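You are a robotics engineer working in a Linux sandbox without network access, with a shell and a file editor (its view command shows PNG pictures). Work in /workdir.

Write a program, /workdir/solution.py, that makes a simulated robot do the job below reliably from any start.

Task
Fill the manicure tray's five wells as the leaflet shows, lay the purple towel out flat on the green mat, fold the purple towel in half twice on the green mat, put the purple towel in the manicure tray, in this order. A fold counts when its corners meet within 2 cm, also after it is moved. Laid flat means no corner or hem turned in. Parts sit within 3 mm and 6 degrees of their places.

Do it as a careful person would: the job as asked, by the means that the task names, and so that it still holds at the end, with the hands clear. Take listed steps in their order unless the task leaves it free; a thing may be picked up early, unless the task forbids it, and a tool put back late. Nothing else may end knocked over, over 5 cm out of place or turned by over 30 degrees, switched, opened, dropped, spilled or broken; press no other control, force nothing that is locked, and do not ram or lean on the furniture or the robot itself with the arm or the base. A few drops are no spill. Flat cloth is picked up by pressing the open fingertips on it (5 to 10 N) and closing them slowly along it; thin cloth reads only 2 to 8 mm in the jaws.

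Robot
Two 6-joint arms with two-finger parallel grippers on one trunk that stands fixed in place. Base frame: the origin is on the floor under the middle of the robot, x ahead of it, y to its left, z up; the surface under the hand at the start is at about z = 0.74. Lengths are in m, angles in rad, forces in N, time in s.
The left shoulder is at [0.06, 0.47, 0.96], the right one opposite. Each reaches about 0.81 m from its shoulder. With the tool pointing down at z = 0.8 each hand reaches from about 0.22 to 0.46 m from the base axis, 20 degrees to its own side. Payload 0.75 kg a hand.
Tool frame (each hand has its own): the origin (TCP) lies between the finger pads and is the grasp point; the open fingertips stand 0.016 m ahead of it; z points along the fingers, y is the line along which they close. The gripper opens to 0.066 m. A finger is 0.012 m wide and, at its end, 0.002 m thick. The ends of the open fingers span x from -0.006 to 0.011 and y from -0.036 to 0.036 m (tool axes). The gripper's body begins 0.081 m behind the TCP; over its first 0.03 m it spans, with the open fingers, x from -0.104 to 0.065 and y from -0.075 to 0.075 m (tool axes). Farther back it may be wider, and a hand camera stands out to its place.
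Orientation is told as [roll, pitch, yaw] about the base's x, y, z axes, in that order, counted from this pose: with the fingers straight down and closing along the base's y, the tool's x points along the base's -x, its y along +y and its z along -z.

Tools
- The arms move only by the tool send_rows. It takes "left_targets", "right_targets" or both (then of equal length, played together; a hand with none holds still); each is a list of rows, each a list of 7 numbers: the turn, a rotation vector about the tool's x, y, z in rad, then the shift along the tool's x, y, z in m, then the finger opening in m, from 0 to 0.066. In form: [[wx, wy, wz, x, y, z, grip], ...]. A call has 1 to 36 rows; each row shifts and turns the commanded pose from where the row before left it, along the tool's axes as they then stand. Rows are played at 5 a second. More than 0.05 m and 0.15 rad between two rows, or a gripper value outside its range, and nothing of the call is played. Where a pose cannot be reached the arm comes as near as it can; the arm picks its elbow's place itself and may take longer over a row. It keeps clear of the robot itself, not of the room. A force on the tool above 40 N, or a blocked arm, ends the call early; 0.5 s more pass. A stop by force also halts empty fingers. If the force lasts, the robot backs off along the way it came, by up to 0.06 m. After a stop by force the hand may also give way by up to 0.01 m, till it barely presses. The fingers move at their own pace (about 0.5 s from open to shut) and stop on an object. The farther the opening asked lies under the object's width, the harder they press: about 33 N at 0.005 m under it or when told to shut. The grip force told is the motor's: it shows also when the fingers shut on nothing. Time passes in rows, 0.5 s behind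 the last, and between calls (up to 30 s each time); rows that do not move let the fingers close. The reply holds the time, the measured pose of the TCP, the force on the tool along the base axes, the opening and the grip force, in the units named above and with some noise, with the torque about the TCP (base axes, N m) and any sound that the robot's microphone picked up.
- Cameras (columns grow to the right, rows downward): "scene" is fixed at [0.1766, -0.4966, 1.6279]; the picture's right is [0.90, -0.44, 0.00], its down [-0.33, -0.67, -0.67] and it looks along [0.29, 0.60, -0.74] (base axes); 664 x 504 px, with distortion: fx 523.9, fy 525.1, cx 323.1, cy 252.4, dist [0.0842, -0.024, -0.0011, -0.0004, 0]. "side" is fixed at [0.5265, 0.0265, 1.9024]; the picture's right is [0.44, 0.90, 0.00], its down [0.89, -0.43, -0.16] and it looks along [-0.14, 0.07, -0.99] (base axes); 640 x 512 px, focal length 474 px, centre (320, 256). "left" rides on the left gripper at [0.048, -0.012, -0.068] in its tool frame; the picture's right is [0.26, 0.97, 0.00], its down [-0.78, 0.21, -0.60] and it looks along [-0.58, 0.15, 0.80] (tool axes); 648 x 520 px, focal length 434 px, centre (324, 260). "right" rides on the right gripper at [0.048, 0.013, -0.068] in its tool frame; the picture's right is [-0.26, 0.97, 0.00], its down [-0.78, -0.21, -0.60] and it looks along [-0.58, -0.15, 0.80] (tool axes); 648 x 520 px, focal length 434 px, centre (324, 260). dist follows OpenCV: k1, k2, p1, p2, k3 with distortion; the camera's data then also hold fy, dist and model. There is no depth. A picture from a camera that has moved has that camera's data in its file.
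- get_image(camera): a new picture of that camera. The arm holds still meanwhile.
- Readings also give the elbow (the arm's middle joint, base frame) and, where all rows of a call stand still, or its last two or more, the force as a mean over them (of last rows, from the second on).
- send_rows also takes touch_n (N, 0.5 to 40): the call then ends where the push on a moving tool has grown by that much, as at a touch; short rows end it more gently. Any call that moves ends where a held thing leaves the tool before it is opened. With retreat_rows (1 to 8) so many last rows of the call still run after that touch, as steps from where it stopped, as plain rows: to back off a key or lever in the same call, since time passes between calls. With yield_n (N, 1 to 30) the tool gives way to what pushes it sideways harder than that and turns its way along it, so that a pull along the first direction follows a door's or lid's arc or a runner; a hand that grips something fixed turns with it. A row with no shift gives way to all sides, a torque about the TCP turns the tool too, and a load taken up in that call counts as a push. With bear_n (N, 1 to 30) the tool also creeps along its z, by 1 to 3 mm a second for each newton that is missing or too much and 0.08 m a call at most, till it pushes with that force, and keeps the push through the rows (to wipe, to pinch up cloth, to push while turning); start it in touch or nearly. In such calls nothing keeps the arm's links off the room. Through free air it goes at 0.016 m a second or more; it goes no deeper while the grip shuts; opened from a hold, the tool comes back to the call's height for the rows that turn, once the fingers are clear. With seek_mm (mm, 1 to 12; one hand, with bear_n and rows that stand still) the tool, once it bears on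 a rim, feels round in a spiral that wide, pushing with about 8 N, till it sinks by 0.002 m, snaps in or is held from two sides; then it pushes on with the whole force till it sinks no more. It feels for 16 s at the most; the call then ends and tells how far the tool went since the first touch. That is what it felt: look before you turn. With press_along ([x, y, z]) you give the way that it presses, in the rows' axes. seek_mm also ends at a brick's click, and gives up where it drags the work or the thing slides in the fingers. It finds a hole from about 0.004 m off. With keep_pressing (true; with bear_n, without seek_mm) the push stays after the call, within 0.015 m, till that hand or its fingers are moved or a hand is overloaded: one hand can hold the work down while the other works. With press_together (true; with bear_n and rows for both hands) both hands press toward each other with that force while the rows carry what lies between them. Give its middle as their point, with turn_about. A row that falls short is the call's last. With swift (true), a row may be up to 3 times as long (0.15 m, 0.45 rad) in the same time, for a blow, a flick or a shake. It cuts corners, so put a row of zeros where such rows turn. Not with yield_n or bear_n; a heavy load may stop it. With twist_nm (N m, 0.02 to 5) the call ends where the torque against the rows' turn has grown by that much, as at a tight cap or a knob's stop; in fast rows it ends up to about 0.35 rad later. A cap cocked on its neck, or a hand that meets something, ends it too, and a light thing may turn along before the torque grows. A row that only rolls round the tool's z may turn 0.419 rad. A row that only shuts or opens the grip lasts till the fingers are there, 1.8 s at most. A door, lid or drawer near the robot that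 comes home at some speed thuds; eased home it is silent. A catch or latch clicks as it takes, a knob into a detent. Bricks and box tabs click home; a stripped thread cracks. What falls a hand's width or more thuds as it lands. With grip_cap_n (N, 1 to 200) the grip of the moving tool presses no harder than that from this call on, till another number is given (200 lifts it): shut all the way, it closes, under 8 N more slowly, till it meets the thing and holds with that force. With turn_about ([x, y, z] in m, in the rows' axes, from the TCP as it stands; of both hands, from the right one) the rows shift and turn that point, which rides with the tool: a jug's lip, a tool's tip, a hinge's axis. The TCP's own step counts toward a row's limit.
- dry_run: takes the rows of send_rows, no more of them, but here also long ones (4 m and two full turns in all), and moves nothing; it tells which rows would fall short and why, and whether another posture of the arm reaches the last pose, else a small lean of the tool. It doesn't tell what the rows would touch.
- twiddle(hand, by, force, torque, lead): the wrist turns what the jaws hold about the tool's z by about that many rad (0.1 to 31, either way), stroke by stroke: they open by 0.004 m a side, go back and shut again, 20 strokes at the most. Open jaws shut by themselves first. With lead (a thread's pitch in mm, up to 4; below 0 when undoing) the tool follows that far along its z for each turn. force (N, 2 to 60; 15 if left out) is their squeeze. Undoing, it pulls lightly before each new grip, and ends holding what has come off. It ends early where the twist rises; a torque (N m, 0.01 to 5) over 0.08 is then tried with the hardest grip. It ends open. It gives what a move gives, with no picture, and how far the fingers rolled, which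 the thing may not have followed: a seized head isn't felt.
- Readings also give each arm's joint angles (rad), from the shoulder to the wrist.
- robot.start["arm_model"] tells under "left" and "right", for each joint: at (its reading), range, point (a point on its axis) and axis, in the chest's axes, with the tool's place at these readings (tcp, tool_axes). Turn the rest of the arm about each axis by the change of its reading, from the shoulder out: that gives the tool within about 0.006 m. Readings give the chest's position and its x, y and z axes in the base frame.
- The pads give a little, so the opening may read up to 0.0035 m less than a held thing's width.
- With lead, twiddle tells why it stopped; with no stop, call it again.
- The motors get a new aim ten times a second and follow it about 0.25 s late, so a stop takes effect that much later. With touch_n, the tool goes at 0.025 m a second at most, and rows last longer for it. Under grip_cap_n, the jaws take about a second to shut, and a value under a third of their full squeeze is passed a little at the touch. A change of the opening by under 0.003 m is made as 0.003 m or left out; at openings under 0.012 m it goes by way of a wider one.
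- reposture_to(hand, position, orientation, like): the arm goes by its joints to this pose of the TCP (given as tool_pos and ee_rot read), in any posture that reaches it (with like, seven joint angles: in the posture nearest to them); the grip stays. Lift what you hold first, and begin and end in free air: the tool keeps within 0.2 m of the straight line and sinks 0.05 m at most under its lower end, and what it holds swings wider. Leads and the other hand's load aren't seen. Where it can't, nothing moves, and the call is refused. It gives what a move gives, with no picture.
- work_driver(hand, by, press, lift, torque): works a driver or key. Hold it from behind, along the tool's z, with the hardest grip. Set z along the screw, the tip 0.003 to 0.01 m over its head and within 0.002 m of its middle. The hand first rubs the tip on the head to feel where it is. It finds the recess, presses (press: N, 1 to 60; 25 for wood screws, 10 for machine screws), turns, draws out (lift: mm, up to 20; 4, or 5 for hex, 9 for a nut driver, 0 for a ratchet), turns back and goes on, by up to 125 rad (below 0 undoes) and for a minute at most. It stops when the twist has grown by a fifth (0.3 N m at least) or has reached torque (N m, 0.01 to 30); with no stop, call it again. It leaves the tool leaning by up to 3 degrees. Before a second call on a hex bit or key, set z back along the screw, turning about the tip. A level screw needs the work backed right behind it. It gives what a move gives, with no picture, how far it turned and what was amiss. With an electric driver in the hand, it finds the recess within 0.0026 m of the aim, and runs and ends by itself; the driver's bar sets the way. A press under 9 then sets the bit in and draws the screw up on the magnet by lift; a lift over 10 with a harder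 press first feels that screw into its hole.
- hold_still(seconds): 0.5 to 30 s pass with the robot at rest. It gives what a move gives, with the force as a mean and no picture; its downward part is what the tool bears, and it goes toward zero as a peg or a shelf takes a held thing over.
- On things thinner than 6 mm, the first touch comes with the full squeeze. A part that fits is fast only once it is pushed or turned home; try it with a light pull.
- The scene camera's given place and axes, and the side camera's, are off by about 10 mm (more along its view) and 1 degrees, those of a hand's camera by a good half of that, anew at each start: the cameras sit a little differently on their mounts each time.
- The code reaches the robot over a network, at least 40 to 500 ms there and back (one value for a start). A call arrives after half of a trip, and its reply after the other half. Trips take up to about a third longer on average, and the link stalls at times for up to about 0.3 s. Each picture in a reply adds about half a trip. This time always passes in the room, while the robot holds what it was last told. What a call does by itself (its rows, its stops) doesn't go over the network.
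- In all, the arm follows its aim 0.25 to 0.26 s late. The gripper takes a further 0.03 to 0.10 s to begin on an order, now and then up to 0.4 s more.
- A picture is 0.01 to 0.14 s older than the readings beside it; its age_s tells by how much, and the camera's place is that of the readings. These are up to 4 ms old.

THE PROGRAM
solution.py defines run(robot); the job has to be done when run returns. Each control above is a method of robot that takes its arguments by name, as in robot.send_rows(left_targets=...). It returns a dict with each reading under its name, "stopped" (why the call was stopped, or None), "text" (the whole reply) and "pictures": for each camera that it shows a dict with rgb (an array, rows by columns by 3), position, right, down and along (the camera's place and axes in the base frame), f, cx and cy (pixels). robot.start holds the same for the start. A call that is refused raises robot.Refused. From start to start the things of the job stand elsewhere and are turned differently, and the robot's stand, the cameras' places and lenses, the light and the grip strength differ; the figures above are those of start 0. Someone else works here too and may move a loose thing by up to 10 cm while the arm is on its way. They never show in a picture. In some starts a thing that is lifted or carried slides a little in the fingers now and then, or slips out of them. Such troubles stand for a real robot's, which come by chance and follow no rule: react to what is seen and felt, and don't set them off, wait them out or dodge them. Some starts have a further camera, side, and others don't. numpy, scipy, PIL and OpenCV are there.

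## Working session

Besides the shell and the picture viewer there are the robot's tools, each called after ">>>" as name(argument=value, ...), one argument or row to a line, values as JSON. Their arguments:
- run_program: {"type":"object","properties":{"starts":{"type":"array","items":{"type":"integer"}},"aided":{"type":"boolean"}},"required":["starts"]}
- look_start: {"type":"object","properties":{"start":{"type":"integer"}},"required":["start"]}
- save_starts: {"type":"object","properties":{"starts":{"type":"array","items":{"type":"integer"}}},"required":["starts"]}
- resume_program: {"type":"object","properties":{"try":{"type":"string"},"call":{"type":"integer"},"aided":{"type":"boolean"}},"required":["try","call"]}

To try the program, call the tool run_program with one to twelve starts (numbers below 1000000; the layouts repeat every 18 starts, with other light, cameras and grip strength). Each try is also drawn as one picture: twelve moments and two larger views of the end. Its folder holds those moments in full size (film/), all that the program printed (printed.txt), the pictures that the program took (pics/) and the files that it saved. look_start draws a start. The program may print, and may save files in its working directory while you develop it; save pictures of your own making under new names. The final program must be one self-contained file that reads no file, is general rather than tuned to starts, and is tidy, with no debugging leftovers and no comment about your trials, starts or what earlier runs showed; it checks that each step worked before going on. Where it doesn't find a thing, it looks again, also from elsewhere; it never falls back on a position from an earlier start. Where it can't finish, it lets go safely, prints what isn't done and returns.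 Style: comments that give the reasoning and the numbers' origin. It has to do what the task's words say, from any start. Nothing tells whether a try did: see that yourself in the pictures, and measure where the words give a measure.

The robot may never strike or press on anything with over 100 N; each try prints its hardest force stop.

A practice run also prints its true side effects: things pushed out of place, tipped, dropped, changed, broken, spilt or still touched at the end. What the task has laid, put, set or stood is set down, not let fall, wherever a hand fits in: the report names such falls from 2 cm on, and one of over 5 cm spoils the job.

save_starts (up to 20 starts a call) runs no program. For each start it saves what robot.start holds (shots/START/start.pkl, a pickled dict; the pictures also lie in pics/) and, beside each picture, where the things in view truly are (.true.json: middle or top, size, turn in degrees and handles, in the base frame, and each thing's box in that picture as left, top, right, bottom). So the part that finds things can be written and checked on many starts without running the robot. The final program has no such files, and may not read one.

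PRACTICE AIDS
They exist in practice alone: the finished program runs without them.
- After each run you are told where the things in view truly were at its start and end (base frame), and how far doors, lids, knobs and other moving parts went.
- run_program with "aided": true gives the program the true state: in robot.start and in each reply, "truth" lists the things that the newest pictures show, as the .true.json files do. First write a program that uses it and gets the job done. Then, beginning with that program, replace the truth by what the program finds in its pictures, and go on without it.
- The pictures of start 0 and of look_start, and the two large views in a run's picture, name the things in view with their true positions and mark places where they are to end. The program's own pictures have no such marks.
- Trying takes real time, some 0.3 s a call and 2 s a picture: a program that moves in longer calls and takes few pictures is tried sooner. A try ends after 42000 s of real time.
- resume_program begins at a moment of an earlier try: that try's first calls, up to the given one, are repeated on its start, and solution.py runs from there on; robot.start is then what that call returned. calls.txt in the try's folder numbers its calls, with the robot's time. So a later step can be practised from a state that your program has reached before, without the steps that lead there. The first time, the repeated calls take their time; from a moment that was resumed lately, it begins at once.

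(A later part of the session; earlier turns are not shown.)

```bash
cd /workdir && cat src/c_calib.py && sed -n 59,215p src/b_view.py && C=1 python3 show.py 4 0.6 101_105 0:12
```

```text
# ======================================================================================
# Calibration: where the hands and the cameras truly are
# ======================================================================================

# The mat and the tray serve as calibration targets. Sizes measured in pictures; the tray's
# x axis points to its row of wells.
LANDMARKS = {"mat": np.array([0.369, 0.469, 0.0022]), "tray": np.array([0.275, 0.255, 0.0217])}

# Cross sections of a finger in mm (z, x from, x to, y from, y to; y counts outward from the
# jaw's face), fitted to the fingers' outline in the hand cameras.
FINGER = np.array([[16, -1.8, 8.2, 0.1, 1.7], [-24, -14.1, 16.8, 3.2, 18.1], [-33, -18, 27, 4, 23],
                   [-45, -24, 31, 5, 25], [-55, -24, 29, 5, 26], [-81, -22, 22, 5, 26]]) / 1000
FINGER_MIDDLE = 0.003   # the fingertips' middle lies this far along the tool's x

# One standard deviation of each thing that may be wrong with an arm's readings. Together they
# give the few millimetres and 2 to 6 degrees that the data sheet names.
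ARM_SPREAD = np.r_[0.015, 0.008, 0.01, 0.05, 0.03, 0.06,      # joint zeros, rad
                   1e-4, 0.0007, 0.002, 0.006, 0.01, 0.02,    # sag, rad per N m
                   [0.004] * 6,                               # gear ratios
                   [0.008] * 3, [0.002] * 3,                  # turn and place of the hand on the wrist
                   [0.005] * 3]                               # place of the shoulder
FIXED_CAMERA_SPREAD = np.r_[[0.02] * 3, [0.015] * 3]
PLAY_SPREAD = np.r_[[0.0015] * 3, [0.0004] * 3]               # what no model foresees, per picture
UNKNOWN_PLACE = np.array([0.05, 0.05, 0.2])
EDGE_NOISE = 2.0    # pixels; generous, because neighbouring edge points err together


def finger_corners(sections, width, sign):
    return np.array([[x, sign * (y + width / 2), z] for z, x0, x1, y0, y1 in sections
                     for x in (x0, x1) for y in (y0, y1)])


def fit_camera_mount(views, told_mount):
    """The camera's pose in the tool frame, from the outline of the open fingers."""
    # Across pictures the background averages out, while the black fingers stay put.
    bright = np.mean([view.value for view in views], axis=0)
    dark = bright < 0.55 * np.median(bright[:100])
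    points, normals = (np.vstack(part) for part in zip(*[outlines(b)[0] for b in blobs(dark, 3000)[:2]]))
    steps = np.arange(-4.0, 4.01, 0.5)
    profile = sample(bright, points[:, None] + steps[:, None] * normals[:, None])
    rise = profile[:, -1:] - profile[:, :1]
    inside = np.clip((profile[:, -1:] - profile) / (np.abs(rise) + 1e-6), 0, 1)
    points = points + normals * (steps[0] - 0.25 + 0.5 * inside.sum(1))[:, None]
    points = points[views[0].shows(points, 6) & (rise[:, 0] > 0.1) & (points[:, 1] < 400)][::2]
    wedge = [FINGER[0], FINGER[0] + 1.3 * (FINGER[1] - FINGER[0])]   # the straight part that shows

    def gaps(twist):
        return np.min([hull_gap(points, views[0].project(finger_corners(wedge, OPEN, sign), told_mount.nudged(twist)))
                       for sign in (-1, 1)], axis=0) / EDGE_NOISE

    twist, _ = robust_fit(gaps, np.zeros(6), [0.006] * 3 + [0.007] * 3, [40, 30, 20, 10, 5, 3, 2, 1, 1, 0.7])
    return told_mount.nudged(twist)


def gravity_torques(points, axes, tool):
    """Rough weight torque on each joint; the masses need only be in proportion."""
    masses = ((1, 0.8, (points[1] + points[2]) / 2), (2, 0.7, (points[2] + points[3]) / 2),
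              (4, 0.3, tool.outer([0, 0, -0.16])), (5, 0.5, tool.outer([-0.015, 0, -0.1])))
    torques = np.zeros(6)
    for last, mass, centre in masses:
        arms = centre - points
        torques[:last + 1] += 9.81 * mass * (axes[:, 1] * arms[:, 0] - axes[:, 0] * arms[:, 1])[:last + 1]
    return torques


def outline_gap(rays, eye, landmark):
    """Angle by which a camera's rays pass outside a landmark; `eye` is its pose in that one's frame."""
    size = LANDMARKS[landmark]
    return box_gap(rays @ eye.R.T, eye.p, size * [-0.5, -0.5, 0], size * [0.5, 0.5, 1])


class Calibration:
    """A running least-squares estimate of the arms' errors, the fixed cameras and the landmarks."""

    def __init__(self, start):
        spreads = {name: ARM_SPREAD if name in SHOULDER else FIXED_CAMERA_SPREAD for name in start["pictures"]}
        spreads.update({name: UNKNOWN_PLACE for name in LANDMARKS})
        ends = np.cumsum([len(spread) for spread in spreads.values()])
        self.slot = {name: slice(end - len(spreads[name]), end) for name, end in zip(spreads, ends)}
        self.x = np.zeros(ends[-1])
        self.cov = np.diag(np.concatenate(list(spreads.values())) ** 2)
        self.told_mount = {side: read_pose(start, side).inv() @ View(side, start["pictures"][side]).told
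                           for side in SHOULDER}
        self.mount = dict(self.told_mount)

    def frame(self, landmark, x=None):
        place = (self.x if x is None else x)[self.slot[landmark]]
        return Pose(at_height(place, TABLE_Z), turn_z(place[2]))

    def put(self, landmark, place):
        """Start a landmark afresh from a rough (x, y, yaw)."""
        self.x[self.slot[landmark]] = place
        self.loosen(landmark, UNKNOWN_PLACE)

    def loosen(self, name, spread):
        self.cov[self.slot[name], self.slot[name]] += np.diag(np.square(spread))

    def true_tool(self, side, read, joints, x=None):
        """Where the tool is, given where it is read."""
        e = (self.x if x is None else x)[self.slot[side]]
        points, axes, plain = joint_frames(side, joints)
        bent = joints + e[:6] + e[6:12] * gravity_torques(points, axes, plain) + e[12:18] * joints
        tool = joint_frames(side, bent)[2] @ plain.inv() @ read @ Pose(e[21:24], turn(e[18:21]))
        return tool.shifted(e[24:27])

    def reading_for(self, side, tool):
        """The inverse of true_tool."""
        read = tool
        for _ in range(3):
            read = read @ self.true_tool(side, read, joints_for(side, read)).inv() @ tool
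        return read

    def camera_pose(self, view, x=None):
        name = view.camera
        if name not in SHOULDER:
            return view.told.nudged((self.x if x is None else x)[self.slot[name]])
        return self.true_tool(name, view.told @ self.told_mount[name].inv(), view.joints, x) @ self.mount[name]

    def _slopes(self, view):
        """The camera's twist for a unit change of each unknown."""
        slopes = np.zeros((len(self.x), 6))
        if view.camera not in SHOULDER:
            slopes[self.slot[view.camera]] = np.eye(6)
            return slopes
        points, axes, tool = joint_frames(view.camera, view.joints)
        by_joint = np.c_[axes, np.cross(axes, view.pose.p - points)]
        still = np.zeros((3, 3))
        slopes[self.slot[view.camera]] = np.vstack([
            by_joint, by_joint * gravity_torques(points, axes, tool)[:, None], by_joint * view.joints[:, None],
            np.c_[tool.R.T, np.cross(tool.R.T, view.pose.p - tool.p)], np.c_[still, tool.R.T], np.c_[still, np.eye(3)]])
        return slopes

    def gaps(self, view, landmark, pose=None, x=None):
        """Pixels by which a view's edge points miss a landmark's outline."""
        eye = self.frame(landmark, x).inv() @ (pose or view.pose)
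        return view.f * outline_gap(view.marks[landmark], eye, landmark)

    def adjust(self, views, scales, learn=True):
        """Fit all unknowns to the views' landmark edges; `scales` as in robust_fit.

        Each view also gets a little play of its own, which is eliminated before each solve.
        With `learn` the result becomes the prior for later views.
        """
        x, prior = self.x.copy(), np.linalg.inv(self.cov)
        play = np.zeros((len(views), 6))
        for scale in scales:
            normal, pull, own = prior.copy(), prior @ (self.x - x), []
            for view, twist in zip(views, play):
                view.pose = self.camera_pose(view, x).nudged(twist)
                slopes = self._slopes(view)
                own_normal, own_pull, link = np.diag(PLAY_SPREAD ** -2), -twist / PLAY_SPREAD ** 2, 0 * slopes
                for landmark in view.marks:
                    gaps = self.gaps(view, landmark, x=x)
                    rates = np.array([self.gaps(view, landmark, view.pose.nudged(step), x) - gaps
                                      for step in np.eye(6) * 1e-5]) / 1e-5
                    weighted = rates / (EDGE_NOISE * (1 + (gaps / scale) ** 2)) ** 2
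                    square, miss = weighted @ rates.T, weighted @ gaps
                    both = slopes.copy()   # moving the landmark is the same as moving the camera back
                    both[self.slot[landmark]] = -np.array([
                        [0, 0, 0, 1, 0, 0], [0, 0, 0, 0, 1, 0],
                        [*UP, *np.cross(UP, view.pose.p - self.frame(landmark, x).p)]])
                    normal += both @ square @ both.T
                    pull -= both @ miss
                    own_normal, own_pull, link = own_normal + square, own_pull - miss, link + both @ square
                own_cov = np.linalg.inv(own_normal)
                normal -= link @ own_cov @ link.T
                pull -= link @ own_cov @ own_pull
                own.append((own_cov, own_pull, link))
            step = np.linalg.solve(normal, pull)
            x += step
            play += [own_cov @ (own_pull - link.T @ step) for own_cov, own_pull, link in own]
        for view, twist in zip(views, play):
            view.pose = self.camera_pose(view, x).nudged(twist)
        if learn:
            self.x, self.cov = x, np.linalg.inv(normal)
        return x


def read_pose(reply, side):
    return Pose(reply[side + "_tool_pos"], Rotation.from_euler("xyz", reply[side + "_ee_rot"]).as_matrix() @ DOWN_POSE)


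def read_joints(reply, side):
    return np.delete(reply[side + "_joint angles"], 2)   # the third of the seven is a dummy


def bare_table(view):
    return (view.sat < 0.19) & (view.value > 0.25)


def mark_landmark(view, landmark, frame, slack, clutter=False):
    """Note in the view the rays along the outline of a landmark that lies within `slack` of `frame`.

    `clutter` masks the things whose own outlines must not be taken for it.
    """
    size = LANDMARKS[landmark]
    mask = np.zeros(view.shape, bool)
    for patch in blobs(view.paint("green" if landmark == "mat" else "wood") & ~view.hidden, 200):
        spots = frame.inner(view.on_level(np.argwhere(patch)[::15, ::-1], TABLE_Z + size[2] / 2))
        if np.mean(np.all(np.abs(spots[:, :2]) < size[:2] / 2 + slack, axis=1)) > 0.6:
            mask |= patch
    ground = bare_table(view) if landmark == "mat" else bare_table(view) | view.paint("green")
    points = view.edge_points(mask, ground & np.logical_not(clutter))
    view.marks.pop(landmark, None)
    if len(points) >= 20:
        view.marks[landmark] = view.rays(points)


def tray_votes(view, frame, clutter):
    """For pixels 4 to 20 mm inside and outside the tray's expected outline, whether they bear it out."""
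    pixels = np.argwhere(~(view.hidden | clutter)[::5, ::5]) * 5
    rows, columns = pixels.T
    spots = view.on_level(pixels[:, ::-1], TABLE_Z)
    gaps = outline_gap(view.rays(pixels[:, ::-1]), frame.inv() @ view.pose, "tray") * norm(spots - view.pose.p)
    wood, ground = view.paint("wood")[rows, columns], (bare_table(view) | view.paint("green"))[rows, columns]
    telling = (np.abs(np.abs(gaps) - 0.012) < 0.008) & (wood | ground) & (norm(spots - frame.p) < 0.3)
    return (wood == (gaps < 0))[telling]


class Grid:
    """A map of part of the table, seen from above; rows run along x, columns along y."""

    def __init__(self, low, high, cell):
        self.low, self.cell = np.asarray(low, float)[:2], cell
        self.xy = np.stack(np.meshgrid(np.arange(low[0], high[0], cell), np.arange(low[1], high[1], cell),
                                       indexing="ij"), axis=-1)
        self.shape = self.xy.shape[:2]

    def cells(self, xy):
        """(column, row) of points, as `sample` and OpenCV take them."""
        return ((np.asarray(xy)[..., :2] - self.low) / self.cell)[..., ::-1]

    def points(self, cells):
        return np.asarray(cells)[..., ::-1] * self.cell + self.low


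WORK_AREA = ((0.12, -0.75), (0.92, 0.9))   # all of the table that either arm can reach


def search_landmark(views, landmark):
    """Rough (x, y, yaw) of the mat or the tray anywhere in the work area, or None."""
    size, grid = LANDMARKS[landmark], Grid(*WORK_AREA, 0.005)
    votes, seen = np.zeros(grid.shape), np.zeros(grid.shape)
    for view in views:
        pixels = view.project(at_height(grid.xy, TABLE_Z + size[2] * 0.7))
        vote = view.paint("green" if landmark == "mat" else "wood").astype(float) - bare_table(view)
        vote = sample(vote, pixels) * view.shows(pixels)
        votes, seen = votes + vote, seen + np.abs(vote)
    votes = (votes / np.maximum(seen, 1)).astype(np.float32)
    offsets = Grid((-0.35, -0.35), (0.3525, 0.3525), grid.cell).xy
    best = (0.45, None)   # a clear view of the real thing scores near 1
    for yaw in np.radians(np.arange(-90, 90, 3)):
        beyond = (np.abs(offsets @ turn_z(yaw)[:2, :2]) - size[:2] / 2).max(axis=-1)
        inside, rim = beyond < 0, (beyond >= 0) & (beyond < 0.025)
        score = cv2.filter2D(votes, -1, (0.7 * inside / inside.sum() - 0.3 * rim / rim.sum()).astype(np.float32),
                             borderType=cv2.BORDER_CONSTANT)
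        if score.max() > best[0]:
            best = (score.max(), np.r_[grid.xy.reshape(-1, 2)[score.argmax()], yaw])
    return best[1]
def white_gains(rgb, guess):
    """Channel gains that make the grey table and walls neutral; `guess` if too little of them shows."""
    pixels = rgb[::4, ::4].reshape(-1, 3).astype(np.float32) + 0.5
    shares = pixels / pixels.mean(1, keepdims=True)
    # A lamp tints along the red-blue axis only, which rules out the mat and the towel.
    usable = (pixels.min(1) > 70) & (pixels.max(1) < 250) & (np.abs(shares[:, 1] - 1) < 0.06)
    gains = np.array([0.95, 0.99, 1.07], np.float32)
    for spread in (0.22, 0.12):
        grey = usable & (np.ptp(shares * gains, axis=1) < spread)
        if grey.mean() < 0.06:
            return gains if guess is None else guess
        gains = 1 / np.median(shares[grey], axis=0)
    return gains


class View:
    """One picture, its colours, and the best known pose of the camera that took it."""

    def __init__(self, camera, picture, gains=None):
        self.camera = camera
        axes = np.array([picture["right"], picture["down"], picture["along"]], float).T
        self.told = Pose(picture["position"], Rotation.from_matrix(axes).as_matrix())
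        self.pose = self.told
        self.f = float(picture["f"])
        self.focal = np.array([self.f, picture.get("fy", self.f)])
        self.centre = np.array([picture["cx"], picture["cy"]]) - 0.5   # indices count pixel middles
        self.dist = np.array(picture.get("dist", np.zeros(5)), float)
        raw = np.asarray(picture["rgb"], np.uint8)
        self.shape = raw.shape[:2]
        self.gains = white_gains(raw, gains)
        self.rgb = cv2.GaussianBlur(raw.astype(np.float32), (0, 0), 0.7) * (self.gains / 255).astype(np.float32)
        self.hidden = np.zeros(self.shape, bool)   # where the robot itself is in the way
        self.joints = None                         # of the arm that carries the camera
        self.tray = None                           # its frame; it hides the feet of parts in the wells
        self.paints = {}                           # the masks worked out so far
        self.marks = {}                            # rays along the landmarks' outlines

    @property
    def sat(self):
        return cv2.cvtColor(self.rgb, cv2.COLOR_RGB2HSV)[..., 1]

    @property
    def value(self):
        return cv2.cvtColor(self.rgb, cv2.COLOR_RGB2HSV)[..., 2]

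    def paint(self, name):
        if name not in self.paints:
            middle, spread, low, high = PAINTS[name]
            hue, sat, value = cv2.split(cv2.cvtColor(self.rgb, cv2.COLOR_RGB2HSV))
            # The hue of nearly black pixels is noise, hence the bound on the chroma.
            self.paints[name] = ((np.abs(np.abs(hue - middle) - 180) > 180 - spread) & (sat > low) & (sat <= high)
                                 & (sat * value > min(0.045, 0.4 * low)))
            if high < 0.2:   # strong light bleaches a pale paint
                self.paints[name] |= self.rgb[..., 1] > 0.98 * self.gains[1]
        return self.paints[name]

    def pixel_size(self, point):
        return norm(point - self.pose.p) / self.f

    def _bend(self, xy):
        k1, k2, p1, p2, k3 = self.dist
        x, y = xy[..., 0], xy[..., 1]
        r2 = np.minimum(x * x + y * y, 2.0)
        gain = 1 + r2 * (k1 + r2 * (k2 + r2 * k3))
        return np.stack([x * gain + 2 * p1 * x * y + p2 * (r2 + 2 * x * x),
                         y * gain + p1 * (r2 + 2 * y * y) + 2 * p2 * x * y], axis=-1)

    def project(self, points, pose=None):
        local = (pose or self.pose).inner(points)
        flat = np.clip(local[..., :2] / np.maximum(local[..., 2:], 1e-3), -20, 20)
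        return self._bend(flat) * self.focal + self.centre

    def rays(self, pixels):
        """Unit rays through pixels, in the camera's own axes."""
        bent = (np.asarray(pixels, float) - self.centre) / self.focal
        flat = bent
        for _ in range(6 if self.dist.any() else 0):
            flat = flat + bent - self._bend(flat)
        return unit(at_height(flat, 1.0))

    def on_level(self, pixels, z):
        rays = self.rays(pixels) @ self.pose.R.T
        return self.pose.p + rays * (z - self.pose.p[2]) / np.minimum(rays[..., 2:], -1e-3)

    def shows(self, pixels, border=3):
        """Which pixels lie inside the picture and clear of the robot."""
        pixels = np.asarray(pixels, float)
        inside = np.all((pixels >= border) & (pixels <= np.array(self.shape[::-1]) - 1 - border), axis=-1)
        return inside & (sample(self.hidden.view(np.uint8), pixels) == 0)

    def edge_points(self, mask, beyond, most=160):
        """Sub-pixel points of a mask's outline, where the mask `beyond` lies just outside it."""
        found = outlines(mask)
        if not found:
            return np.zeros((0, 2))
        points, normals = (np.vstack(part) for part in zip(*found))
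        keep = self.shows(points - 3 * normals) & self.shows(points + 4 * normals)
        for reach in (4, 6):
            keep &= sample(beyond.view(np.uint8), points + reach * normals) > 0.5
        every = int(keep.sum()) // most + 1
        points, normals = points[keep][::every], normals[keep][::every]
        # The edge lies where the tint is half way from inside to outside. Brightness is left
        # out, since contact shadows darken the ground right beside an edge.
        steps = np.arange(-3.0, 4.01, 0.5)
        colours = sample(self.rgb, points[:, None] + steps[:, None] * normals[:, None])
        tints = colours / (colours.sum(-1, keepdims=True) + 0.02)
        across = (tints[:, 0] - tints[:, -1])[:, None]
        inside = np.clip(((tints - tints[:, -1:]) * across).sum(-1) / ((across ** 2).sum(-1) + 1e-9), 0, 1)
        return points + normals * (steps[0] - 0.25 + 0.5 * inside.sum(1))[:, None]


def box_gap(rays, eye, low, high):
    """Angle by which each ray from `eye` passes outside the outline of a box (all in its axes)."""
    bounds = np.array([low, high]) - eye
    seen = np.array([bounds[0] > 0, bounds[1] < 0])
    planes = []
    for a, b in ((0, 1), (1, 2), (2, 0)):
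        for i in (0, 1):
            for j in (0, 1):
                if seen[i, a] != seen[j, b]:   # an outline edge joins a seen and an unseen face
                    plane = np.zeros(3)
                    plane[a], plane[b] = bounds[j, b], -bounds[i, a]
                    planes.append(plane if plane @ (bounds[0] + bounds[1]) < 0 else -plane)
    if not planes:
        return np.full(len(rays), -1.0)
    return (rays @ unit(planes).T).max(axis=1)


def hull_gap(points, corners):
    """Signed distance of plane points from the convex hull of `corners`; negative inside."""
    ring = corners[cv2.convexHull(corners.astype(np.float32), returnPoints=False)[:, 0]]
    normals = -left_of(unit(np.roll(ring, -1, 0) - ring))
    return (points @ normals.T - (ring * normals).sum(1)).max(axis=-1)


def hull_mask(shape, corners):
    mask = np.zeros(shape, np.uint8)
    cv2.fillConvexPoly(mask, cv2.convexHull(np.round(corners * 8).astype(np.int32)), 1, shift=3)
    return mask > 0


def robust_fit(gaps, guess, spread, scales):
    """Gauss-Newton fit that holds each unknown near its guess and ignores outliers.

    `gaps` maps the unknowns to errors in pixels, `spread` is how far each unknown may be off,
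    and `scales` gives, round by round, the error beyond which a point stops counting.
    """
    guess, spread = np.asarray(guess, float), np.asarray(spread, float)
    off = np.zeros(len(guess))
    for scale in scales:
        x = guess + off * spread
        errors = gaps(x)
        slopes = np.array([(gaps(x + step) - errors) / 1e-3 for step in np.diag(spread * 1e-3)])
        weighted = slopes / (1 + (errors / scale) ** 2) ** 2
        off -= np.linalg.solve(weighted @ slopes.T + np.eye(len(x)), weighted @ errors + off)
    x = guess + off * spread
    return x, gaps(x)
```

View /workdir/v/m.png

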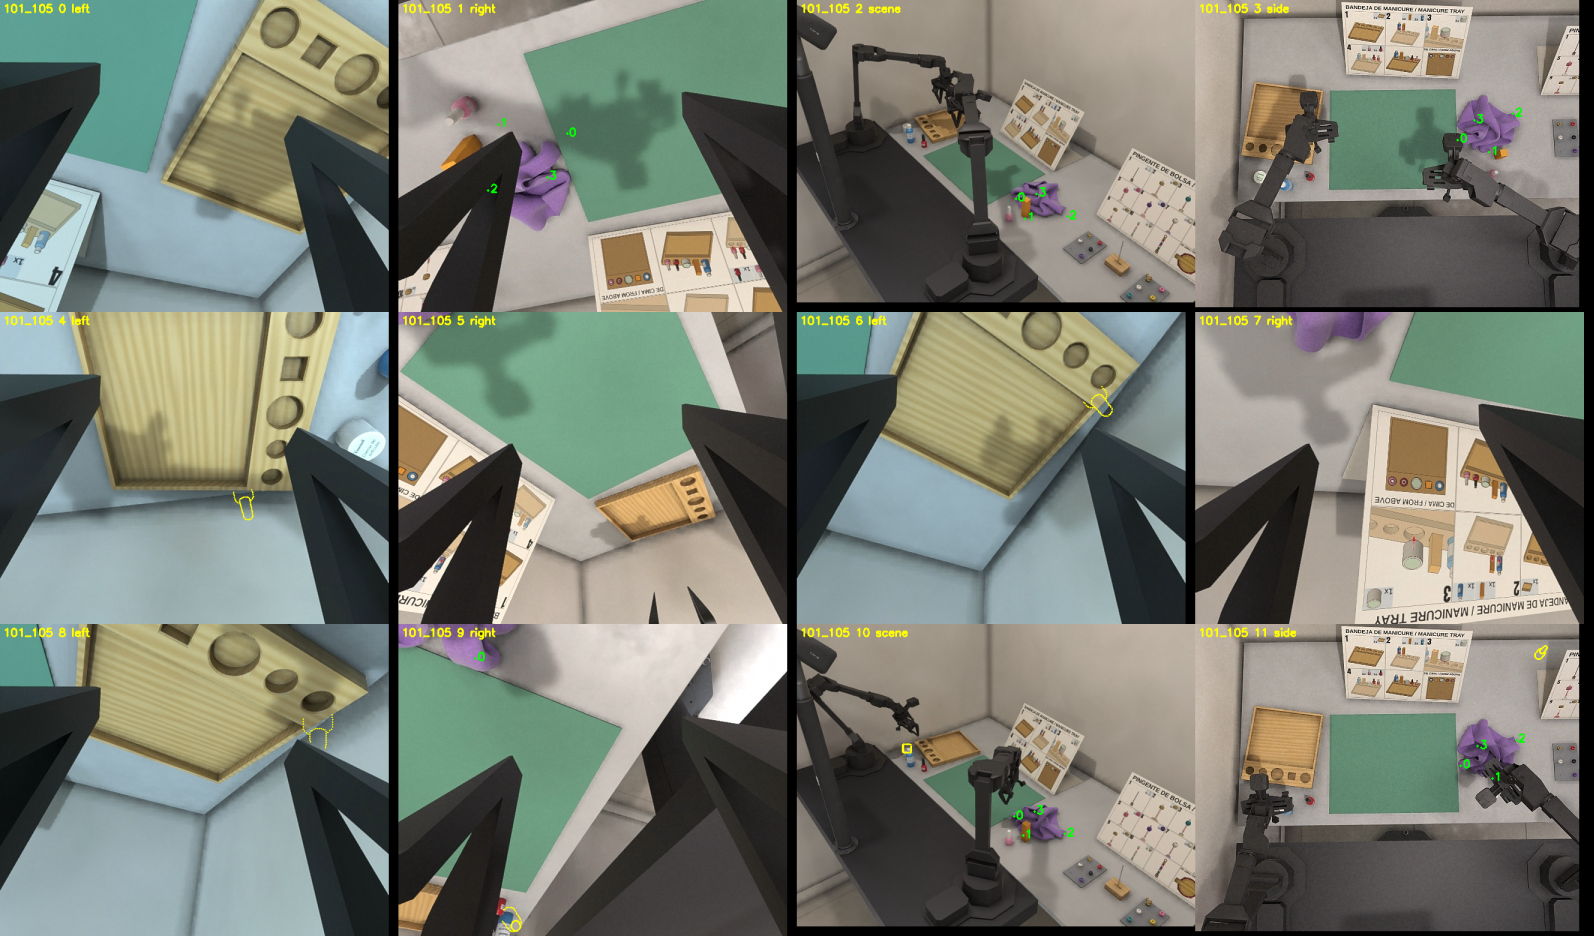

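```bash
cd /workdir && wc -l src/*.py && cat src/b_view.py
```

```text
   182 src/a_kin.py
   215 src/b_view.py
   261 src/c_calib.py
   203 src/d_rig.py
   275 src/e_parts.py
   278 src/f_bench.py
   439 src/g_filling.py
   446 src/h_cloth.py
   387 src/i_towel.py
    25 src/j_job.py
  2711 total


# ======================================================================================
# Pictures
# ======================================================================================

# Hue (middle, half width; degrees) and saturation range of each paint after white balance,
# measured in pictures of the things.
PAINTS = {
    "green": (152, 32, 0.19, 0.60),
    "purple": (268, 24, 0.18, 0.80),
    "wood": (35, 14, 0.27, 0.69),
    "orange": (36, 12, 0.62, 1.00),
    "mint": (135, 45, 0.045, 0.16),
    "blue": (209, 14, 0.36, 1.00),
    "red": (355, 11, 0.52, 1.00),
    "pink": (338, 16, 0.19, 0.52),
}


def sample(image, pixels):
    """Bilinear values of an image at [..., (column, row)]."""
    pixels = np.asarray(pixels, float)
    where = [pixels[..., 1].ravel(), pixels[..., 0].ravel()]
    planes = [image] if image.ndim == 2 else np.moveaxis(image, 2, 0)
    values = [ndimage.map_coordinates(plane, where, output=float, order=1, mode="nearest") for plane in planes]
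    return np.stack(values, -1).reshape(pixels.shape[:-1] + image.shape[2:])


def disc(radius):
    return cv2.getStructuringElement(cv2.MORPH_ELLIPSE, (2 * radius + 1, 2 * radius + 1))


def grown(mask, radius):
    return cv2.dilate(mask.astype(np.uint8), disc(radius)) > 0


def shrunk(mask, radius):
    return cv2.erode(mask.astype(np.uint8), disc(radius)) > 0


def blobs(mask, least=1):
    """The connected patches of a mask, largest first."""
    _, labels, stats, _ = cv2.connectedComponentsWithStats(mask.astype(np.uint8))
    areas = stats[1:, cv2.CC_STAT_AREA]
    return [labels == i + 1 for i in np.argsort(-areas)[:16] if areas[i] >= least]


def outlines(mask, smooth=2.0):
    """Each outer contour of a mask as smoothed points with their outward normals."""
    found = []
    for contour in cv2.findContours(mask.astype(np.uint8), cv2.RETR_EXTERNAL, cv2.CHAIN_APPROX_NONE)[0]:
        if len(contour) >= 12:
            points = ndimage.gaussian_filter1d(contour[:, 0].astype(float), smooth, axis=0, mode="wrap")
            found.append((points, left_of(unit(np.roll(points, -1, 0) - np.roll(points, 1, 0)))))
    return found


def white_gains(rgb, guess):
    """Channel gains that make the grey table and walls neutral; `guess` if too little of them shows."""
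    pixels = rgb[::4, ::4].reshape(-1, 3).astype(np.float32) + 0.5
    shares = pixels / pixels.mean(1, keepdims=True)
    # A lamp tints along the red-blue axis only, which rules out the mat and the towel.
    usable = (pixels.min(1) > 70) & (pixels.max(1) < 250) & (np.abs(shares[:, 1] - 1) < 0.06)
    gains = np.array([0.95, 0.99, 1.07], np.float32)
    for spread in (0.22, 0.12):
        grey = usable & (np.ptp(shares * gains, axis=1) < spread)
        if grey.mean() < 0.06:
            return gains if guess is None else guess
        gains = 1 / np.median(shares[grey], axis=0)
    return gains


class View:
    """One picture, its colours, and the best known pose of the camera that took it."""

    def __init__(self, camera, picture, gains=None):
        self.camera = camera
        axes = np.array([picture["right"], picture["down"], picture["along"]], float).T
        self.told = Pose(picture["position"], Rotation.from_matrix(axes).as_matrix())
        self.pose = self.told
        self.f = float(picture["f"])
        self.focal = np.array([self.f, picture.get("fy", self.f)])
        self.centre = np.array([picture["cx"], picture["cy"]]) - 0.5   # indices count pixel middles
        self.dist = np.array(picture.get("dist", np.zeros(5)), float)
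        raw = np.asarray(picture["rgb"], np.uint8)
        self.shape = raw.shape[:2]
        self.gains = white_gains(raw, gains)
        self.rgb = cv2.GaussianBlur(raw.astype(np.float32), (0, 0), 0.7) * (self.gains / 255).astype(np.float32)
        self.hidden = np.zeros(self.shape, bool)   # where the robot itself is in the way
        self.joints = None                         # of the arm that carries the camera
        self.tray = None                           # its frame; it hides the feet of parts in the wells
        self.paints = {}                           # the masks worked out so far
        self.marks = {}                            # rays along the landmarks' outlines

    @property
    def sat(self):
        return cv2.cvtColor(self.rgb, cv2.COLOR_RGB2HSV)[..., 1]

    @property
    def value(self):
        return cv2.cvtColor(self.rgb, cv2.COLOR_RGB2HSV)[..., 2]

    def paint(self, name):
        if name not in self.paints:
            middle, spread, low, high = PAINTS[name]
            hue, sat, value = cv2.split(cv2.cvtColor(self.rgb, cv2.COLOR_RGB2HSV))
            # The hue of nearly black pixels is noise, hence the bound on the chroma.
            self.paints[name] = ((np.abs(np.abs(hue - middle) - 180) > 180 - spread) & (sat > low) & (sat <= high)
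                                 & (sat * value > min(0.045, 0.4 * low)))
            if high < 0.2:   # strong light bleaches a pale paint
                self.paints[name] |= self.rgb[..., 1] > 0.98 * self.gains[1]
        return self.paints[name]

    def pixel_size(self, point):
        return norm(point - self.pose.p) / self.f

    def _bend(self, xy):
        k1, k2, p1, p2, k3 = self.dist
        x, y = xy[..., 0], xy[..., 1]
        r2 = np.minimum(x * x + y * y, 2.0)
        gain = 1 + r2 * (k1 + r2 * (k2 + r2 * k3))
        return np.stack([x * gain + 2 * p1 * x * y + p2 * (r2 + 2 * x * x),
                         y * gain + p1 * (r2 + 2 * y * y) + 2 * p2 * x * y], axis=-1)

    def project(self, points, pose=None):
        local = (pose or self.pose).inner(points)
        flat = np.clip(local[..., :2] / np.maximum(local[..., 2:], 1e-3), -20, 20)
        return self._bend(flat) * self.focal + self.centre

    def rays(self, pixels):
        """Unit rays through pixels, in the camera's own axes."""
        bent = (np.asarray(pixels, float) - self.centre) / self.focal
        flat = bent
        for _ in range(6 if self.dist.any() else 0):
            flat = flat + bent - self._bend(flat)
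        return unit(at_height(flat, 1.0))

    def on_level(self, pixels, z):
        rays = self.rays(pixels) @ self.pose.R.T
        return self.pose.p + rays * (z - self.pose.p[2]) / np.minimum(rays[..., 2:], -1e-3)

    def shows(self, pixels, border=3):
        """Which pixels lie inside the picture and clear of the robot."""
        pixels = np.asarray(pixels, float)
        inside = np.all((pixels >= border) & (pixels <= np.array(self.shape[::-1]) - 1 - border), axis=-1)
        return inside & (sample(self.hidden.view(np.uint8), pixels) == 0)

    def edge_points(self, mask, beyond, most=160):
        """Sub-pixel points of a mask's outline, where the mask `beyond` lies just outside it."""
        found = outlines(mask)
        if not found:
            return np.zeros((0, 2))
        points, normals = (np.vstack(part) for part in zip(*found))
        keep = self.shows(points - 3 * normals) & self.shows(points + 4 * normals)
        for reach in (4, 6):
            keep &= sample(beyond.view(np.uint8), points + reach * normals) > 0.5
        every = int(keep.sum()) // most + 1
        points, normals = points[keep][::every], normals[keep][::every]
        # The edge lies where the tint is half way from inside to outside. Brightness is left
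        # out, since contact shadows darken the ground right beside an edge.
        steps = np.arange(-3.0, 4.01, 0.5)
        colours = sample(self.rgb, points[:, None] + steps[:, None] * normals[:, None])
        tints = colours / (colours.sum(-1, keepdims=True) + 0.02)
        across = (tints[:, 0] - tints[:, -1])[:, None]
        inside = np.clip(((tints - tints[:, -1:]) * across).sum(-1) / ((across ** 2).sum(-1) + 1e-9), 0, 1)
        return points + normals * (steps[0] - 0.25 + 0.5 * inside.sum(1))[:, None]


def box_gap(rays, eye, low, high):
    """Angle by which each ray from `eye` passes outside the outline of a box (all in its axes)."""
    bounds = np.array([low, high]) - eye
    seen = np.array([bounds[0] > 0, bounds[1] < 0])
    planes = []
    for a, b in ((0, 1), (1, 2), (2, 0)):
        for i in (0, 1):
            for j in (0, 1):
                if seen[i, a] != seen[j, b]:   # an outline edge joins a seen and an unseen face
                    plane = np.zeros(3)
                    plane[a], plane[b] = bounds[j, b], -bounds[i, a]
                    planes.append(plane if plane @ (bounds[0] + bounds[1]) < 0 else -plane)
    if not planes:
        return np.full(len(rays), -1.0)
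    return (rays @ unit(planes).T).max(axis=1)


def hull_gap(points, corners):
    """Signed distance of plane points from the convex hull of `corners`; negative inside."""
    ring = corners[cv2.convexHull(corners.astype(np.float32), returnPoints=False)[:, 0]]
    normals = -left_of(unit(np.roll(ring, -1, 0) - ring))
    return (points @ normals.T - (ring * normals).sum(1)).max(axis=-1)


def hull_mask(shape, corners):
    mask = np.zeros(shape, np.uint8)
    cv2.fillConvexPoly(mask, cv2.convexHull(np.round(corners * 8).astype(np.int32)), 1, shift=3)
    return mask > 0


def robust_fit(gaps, guess, spread, scales):
    """Gauss-Newton fit that holds each unknown near its guess and ignores outliers.

    `gaps` maps the unknowns to errors in pixels, `spread` is how far each unknown may be off,
    and `scales` gives, round by round, the error beyond which a point stops counting.
    """
    guess, spread = np.asarray(guess, float), np.asarray(spread, float)
    off = np.zeros(len(guess))
    for scale in scales:
        x = guess + off * spread
        errors = gaps(x)
        slopes = np.array([(gaps(x + step) - errors) / 1e-3 for step in np.diag(spread * 1e-3)])
        weighted = slopes / (1 + (errors / scale) ** 2) ** 2
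        off -= np.linalg.solve(weighted @ slopes.T + np.eye(len(x)), weighted @ errors + off)
    x = guess + off * spread
    return x, gaps(x)
```

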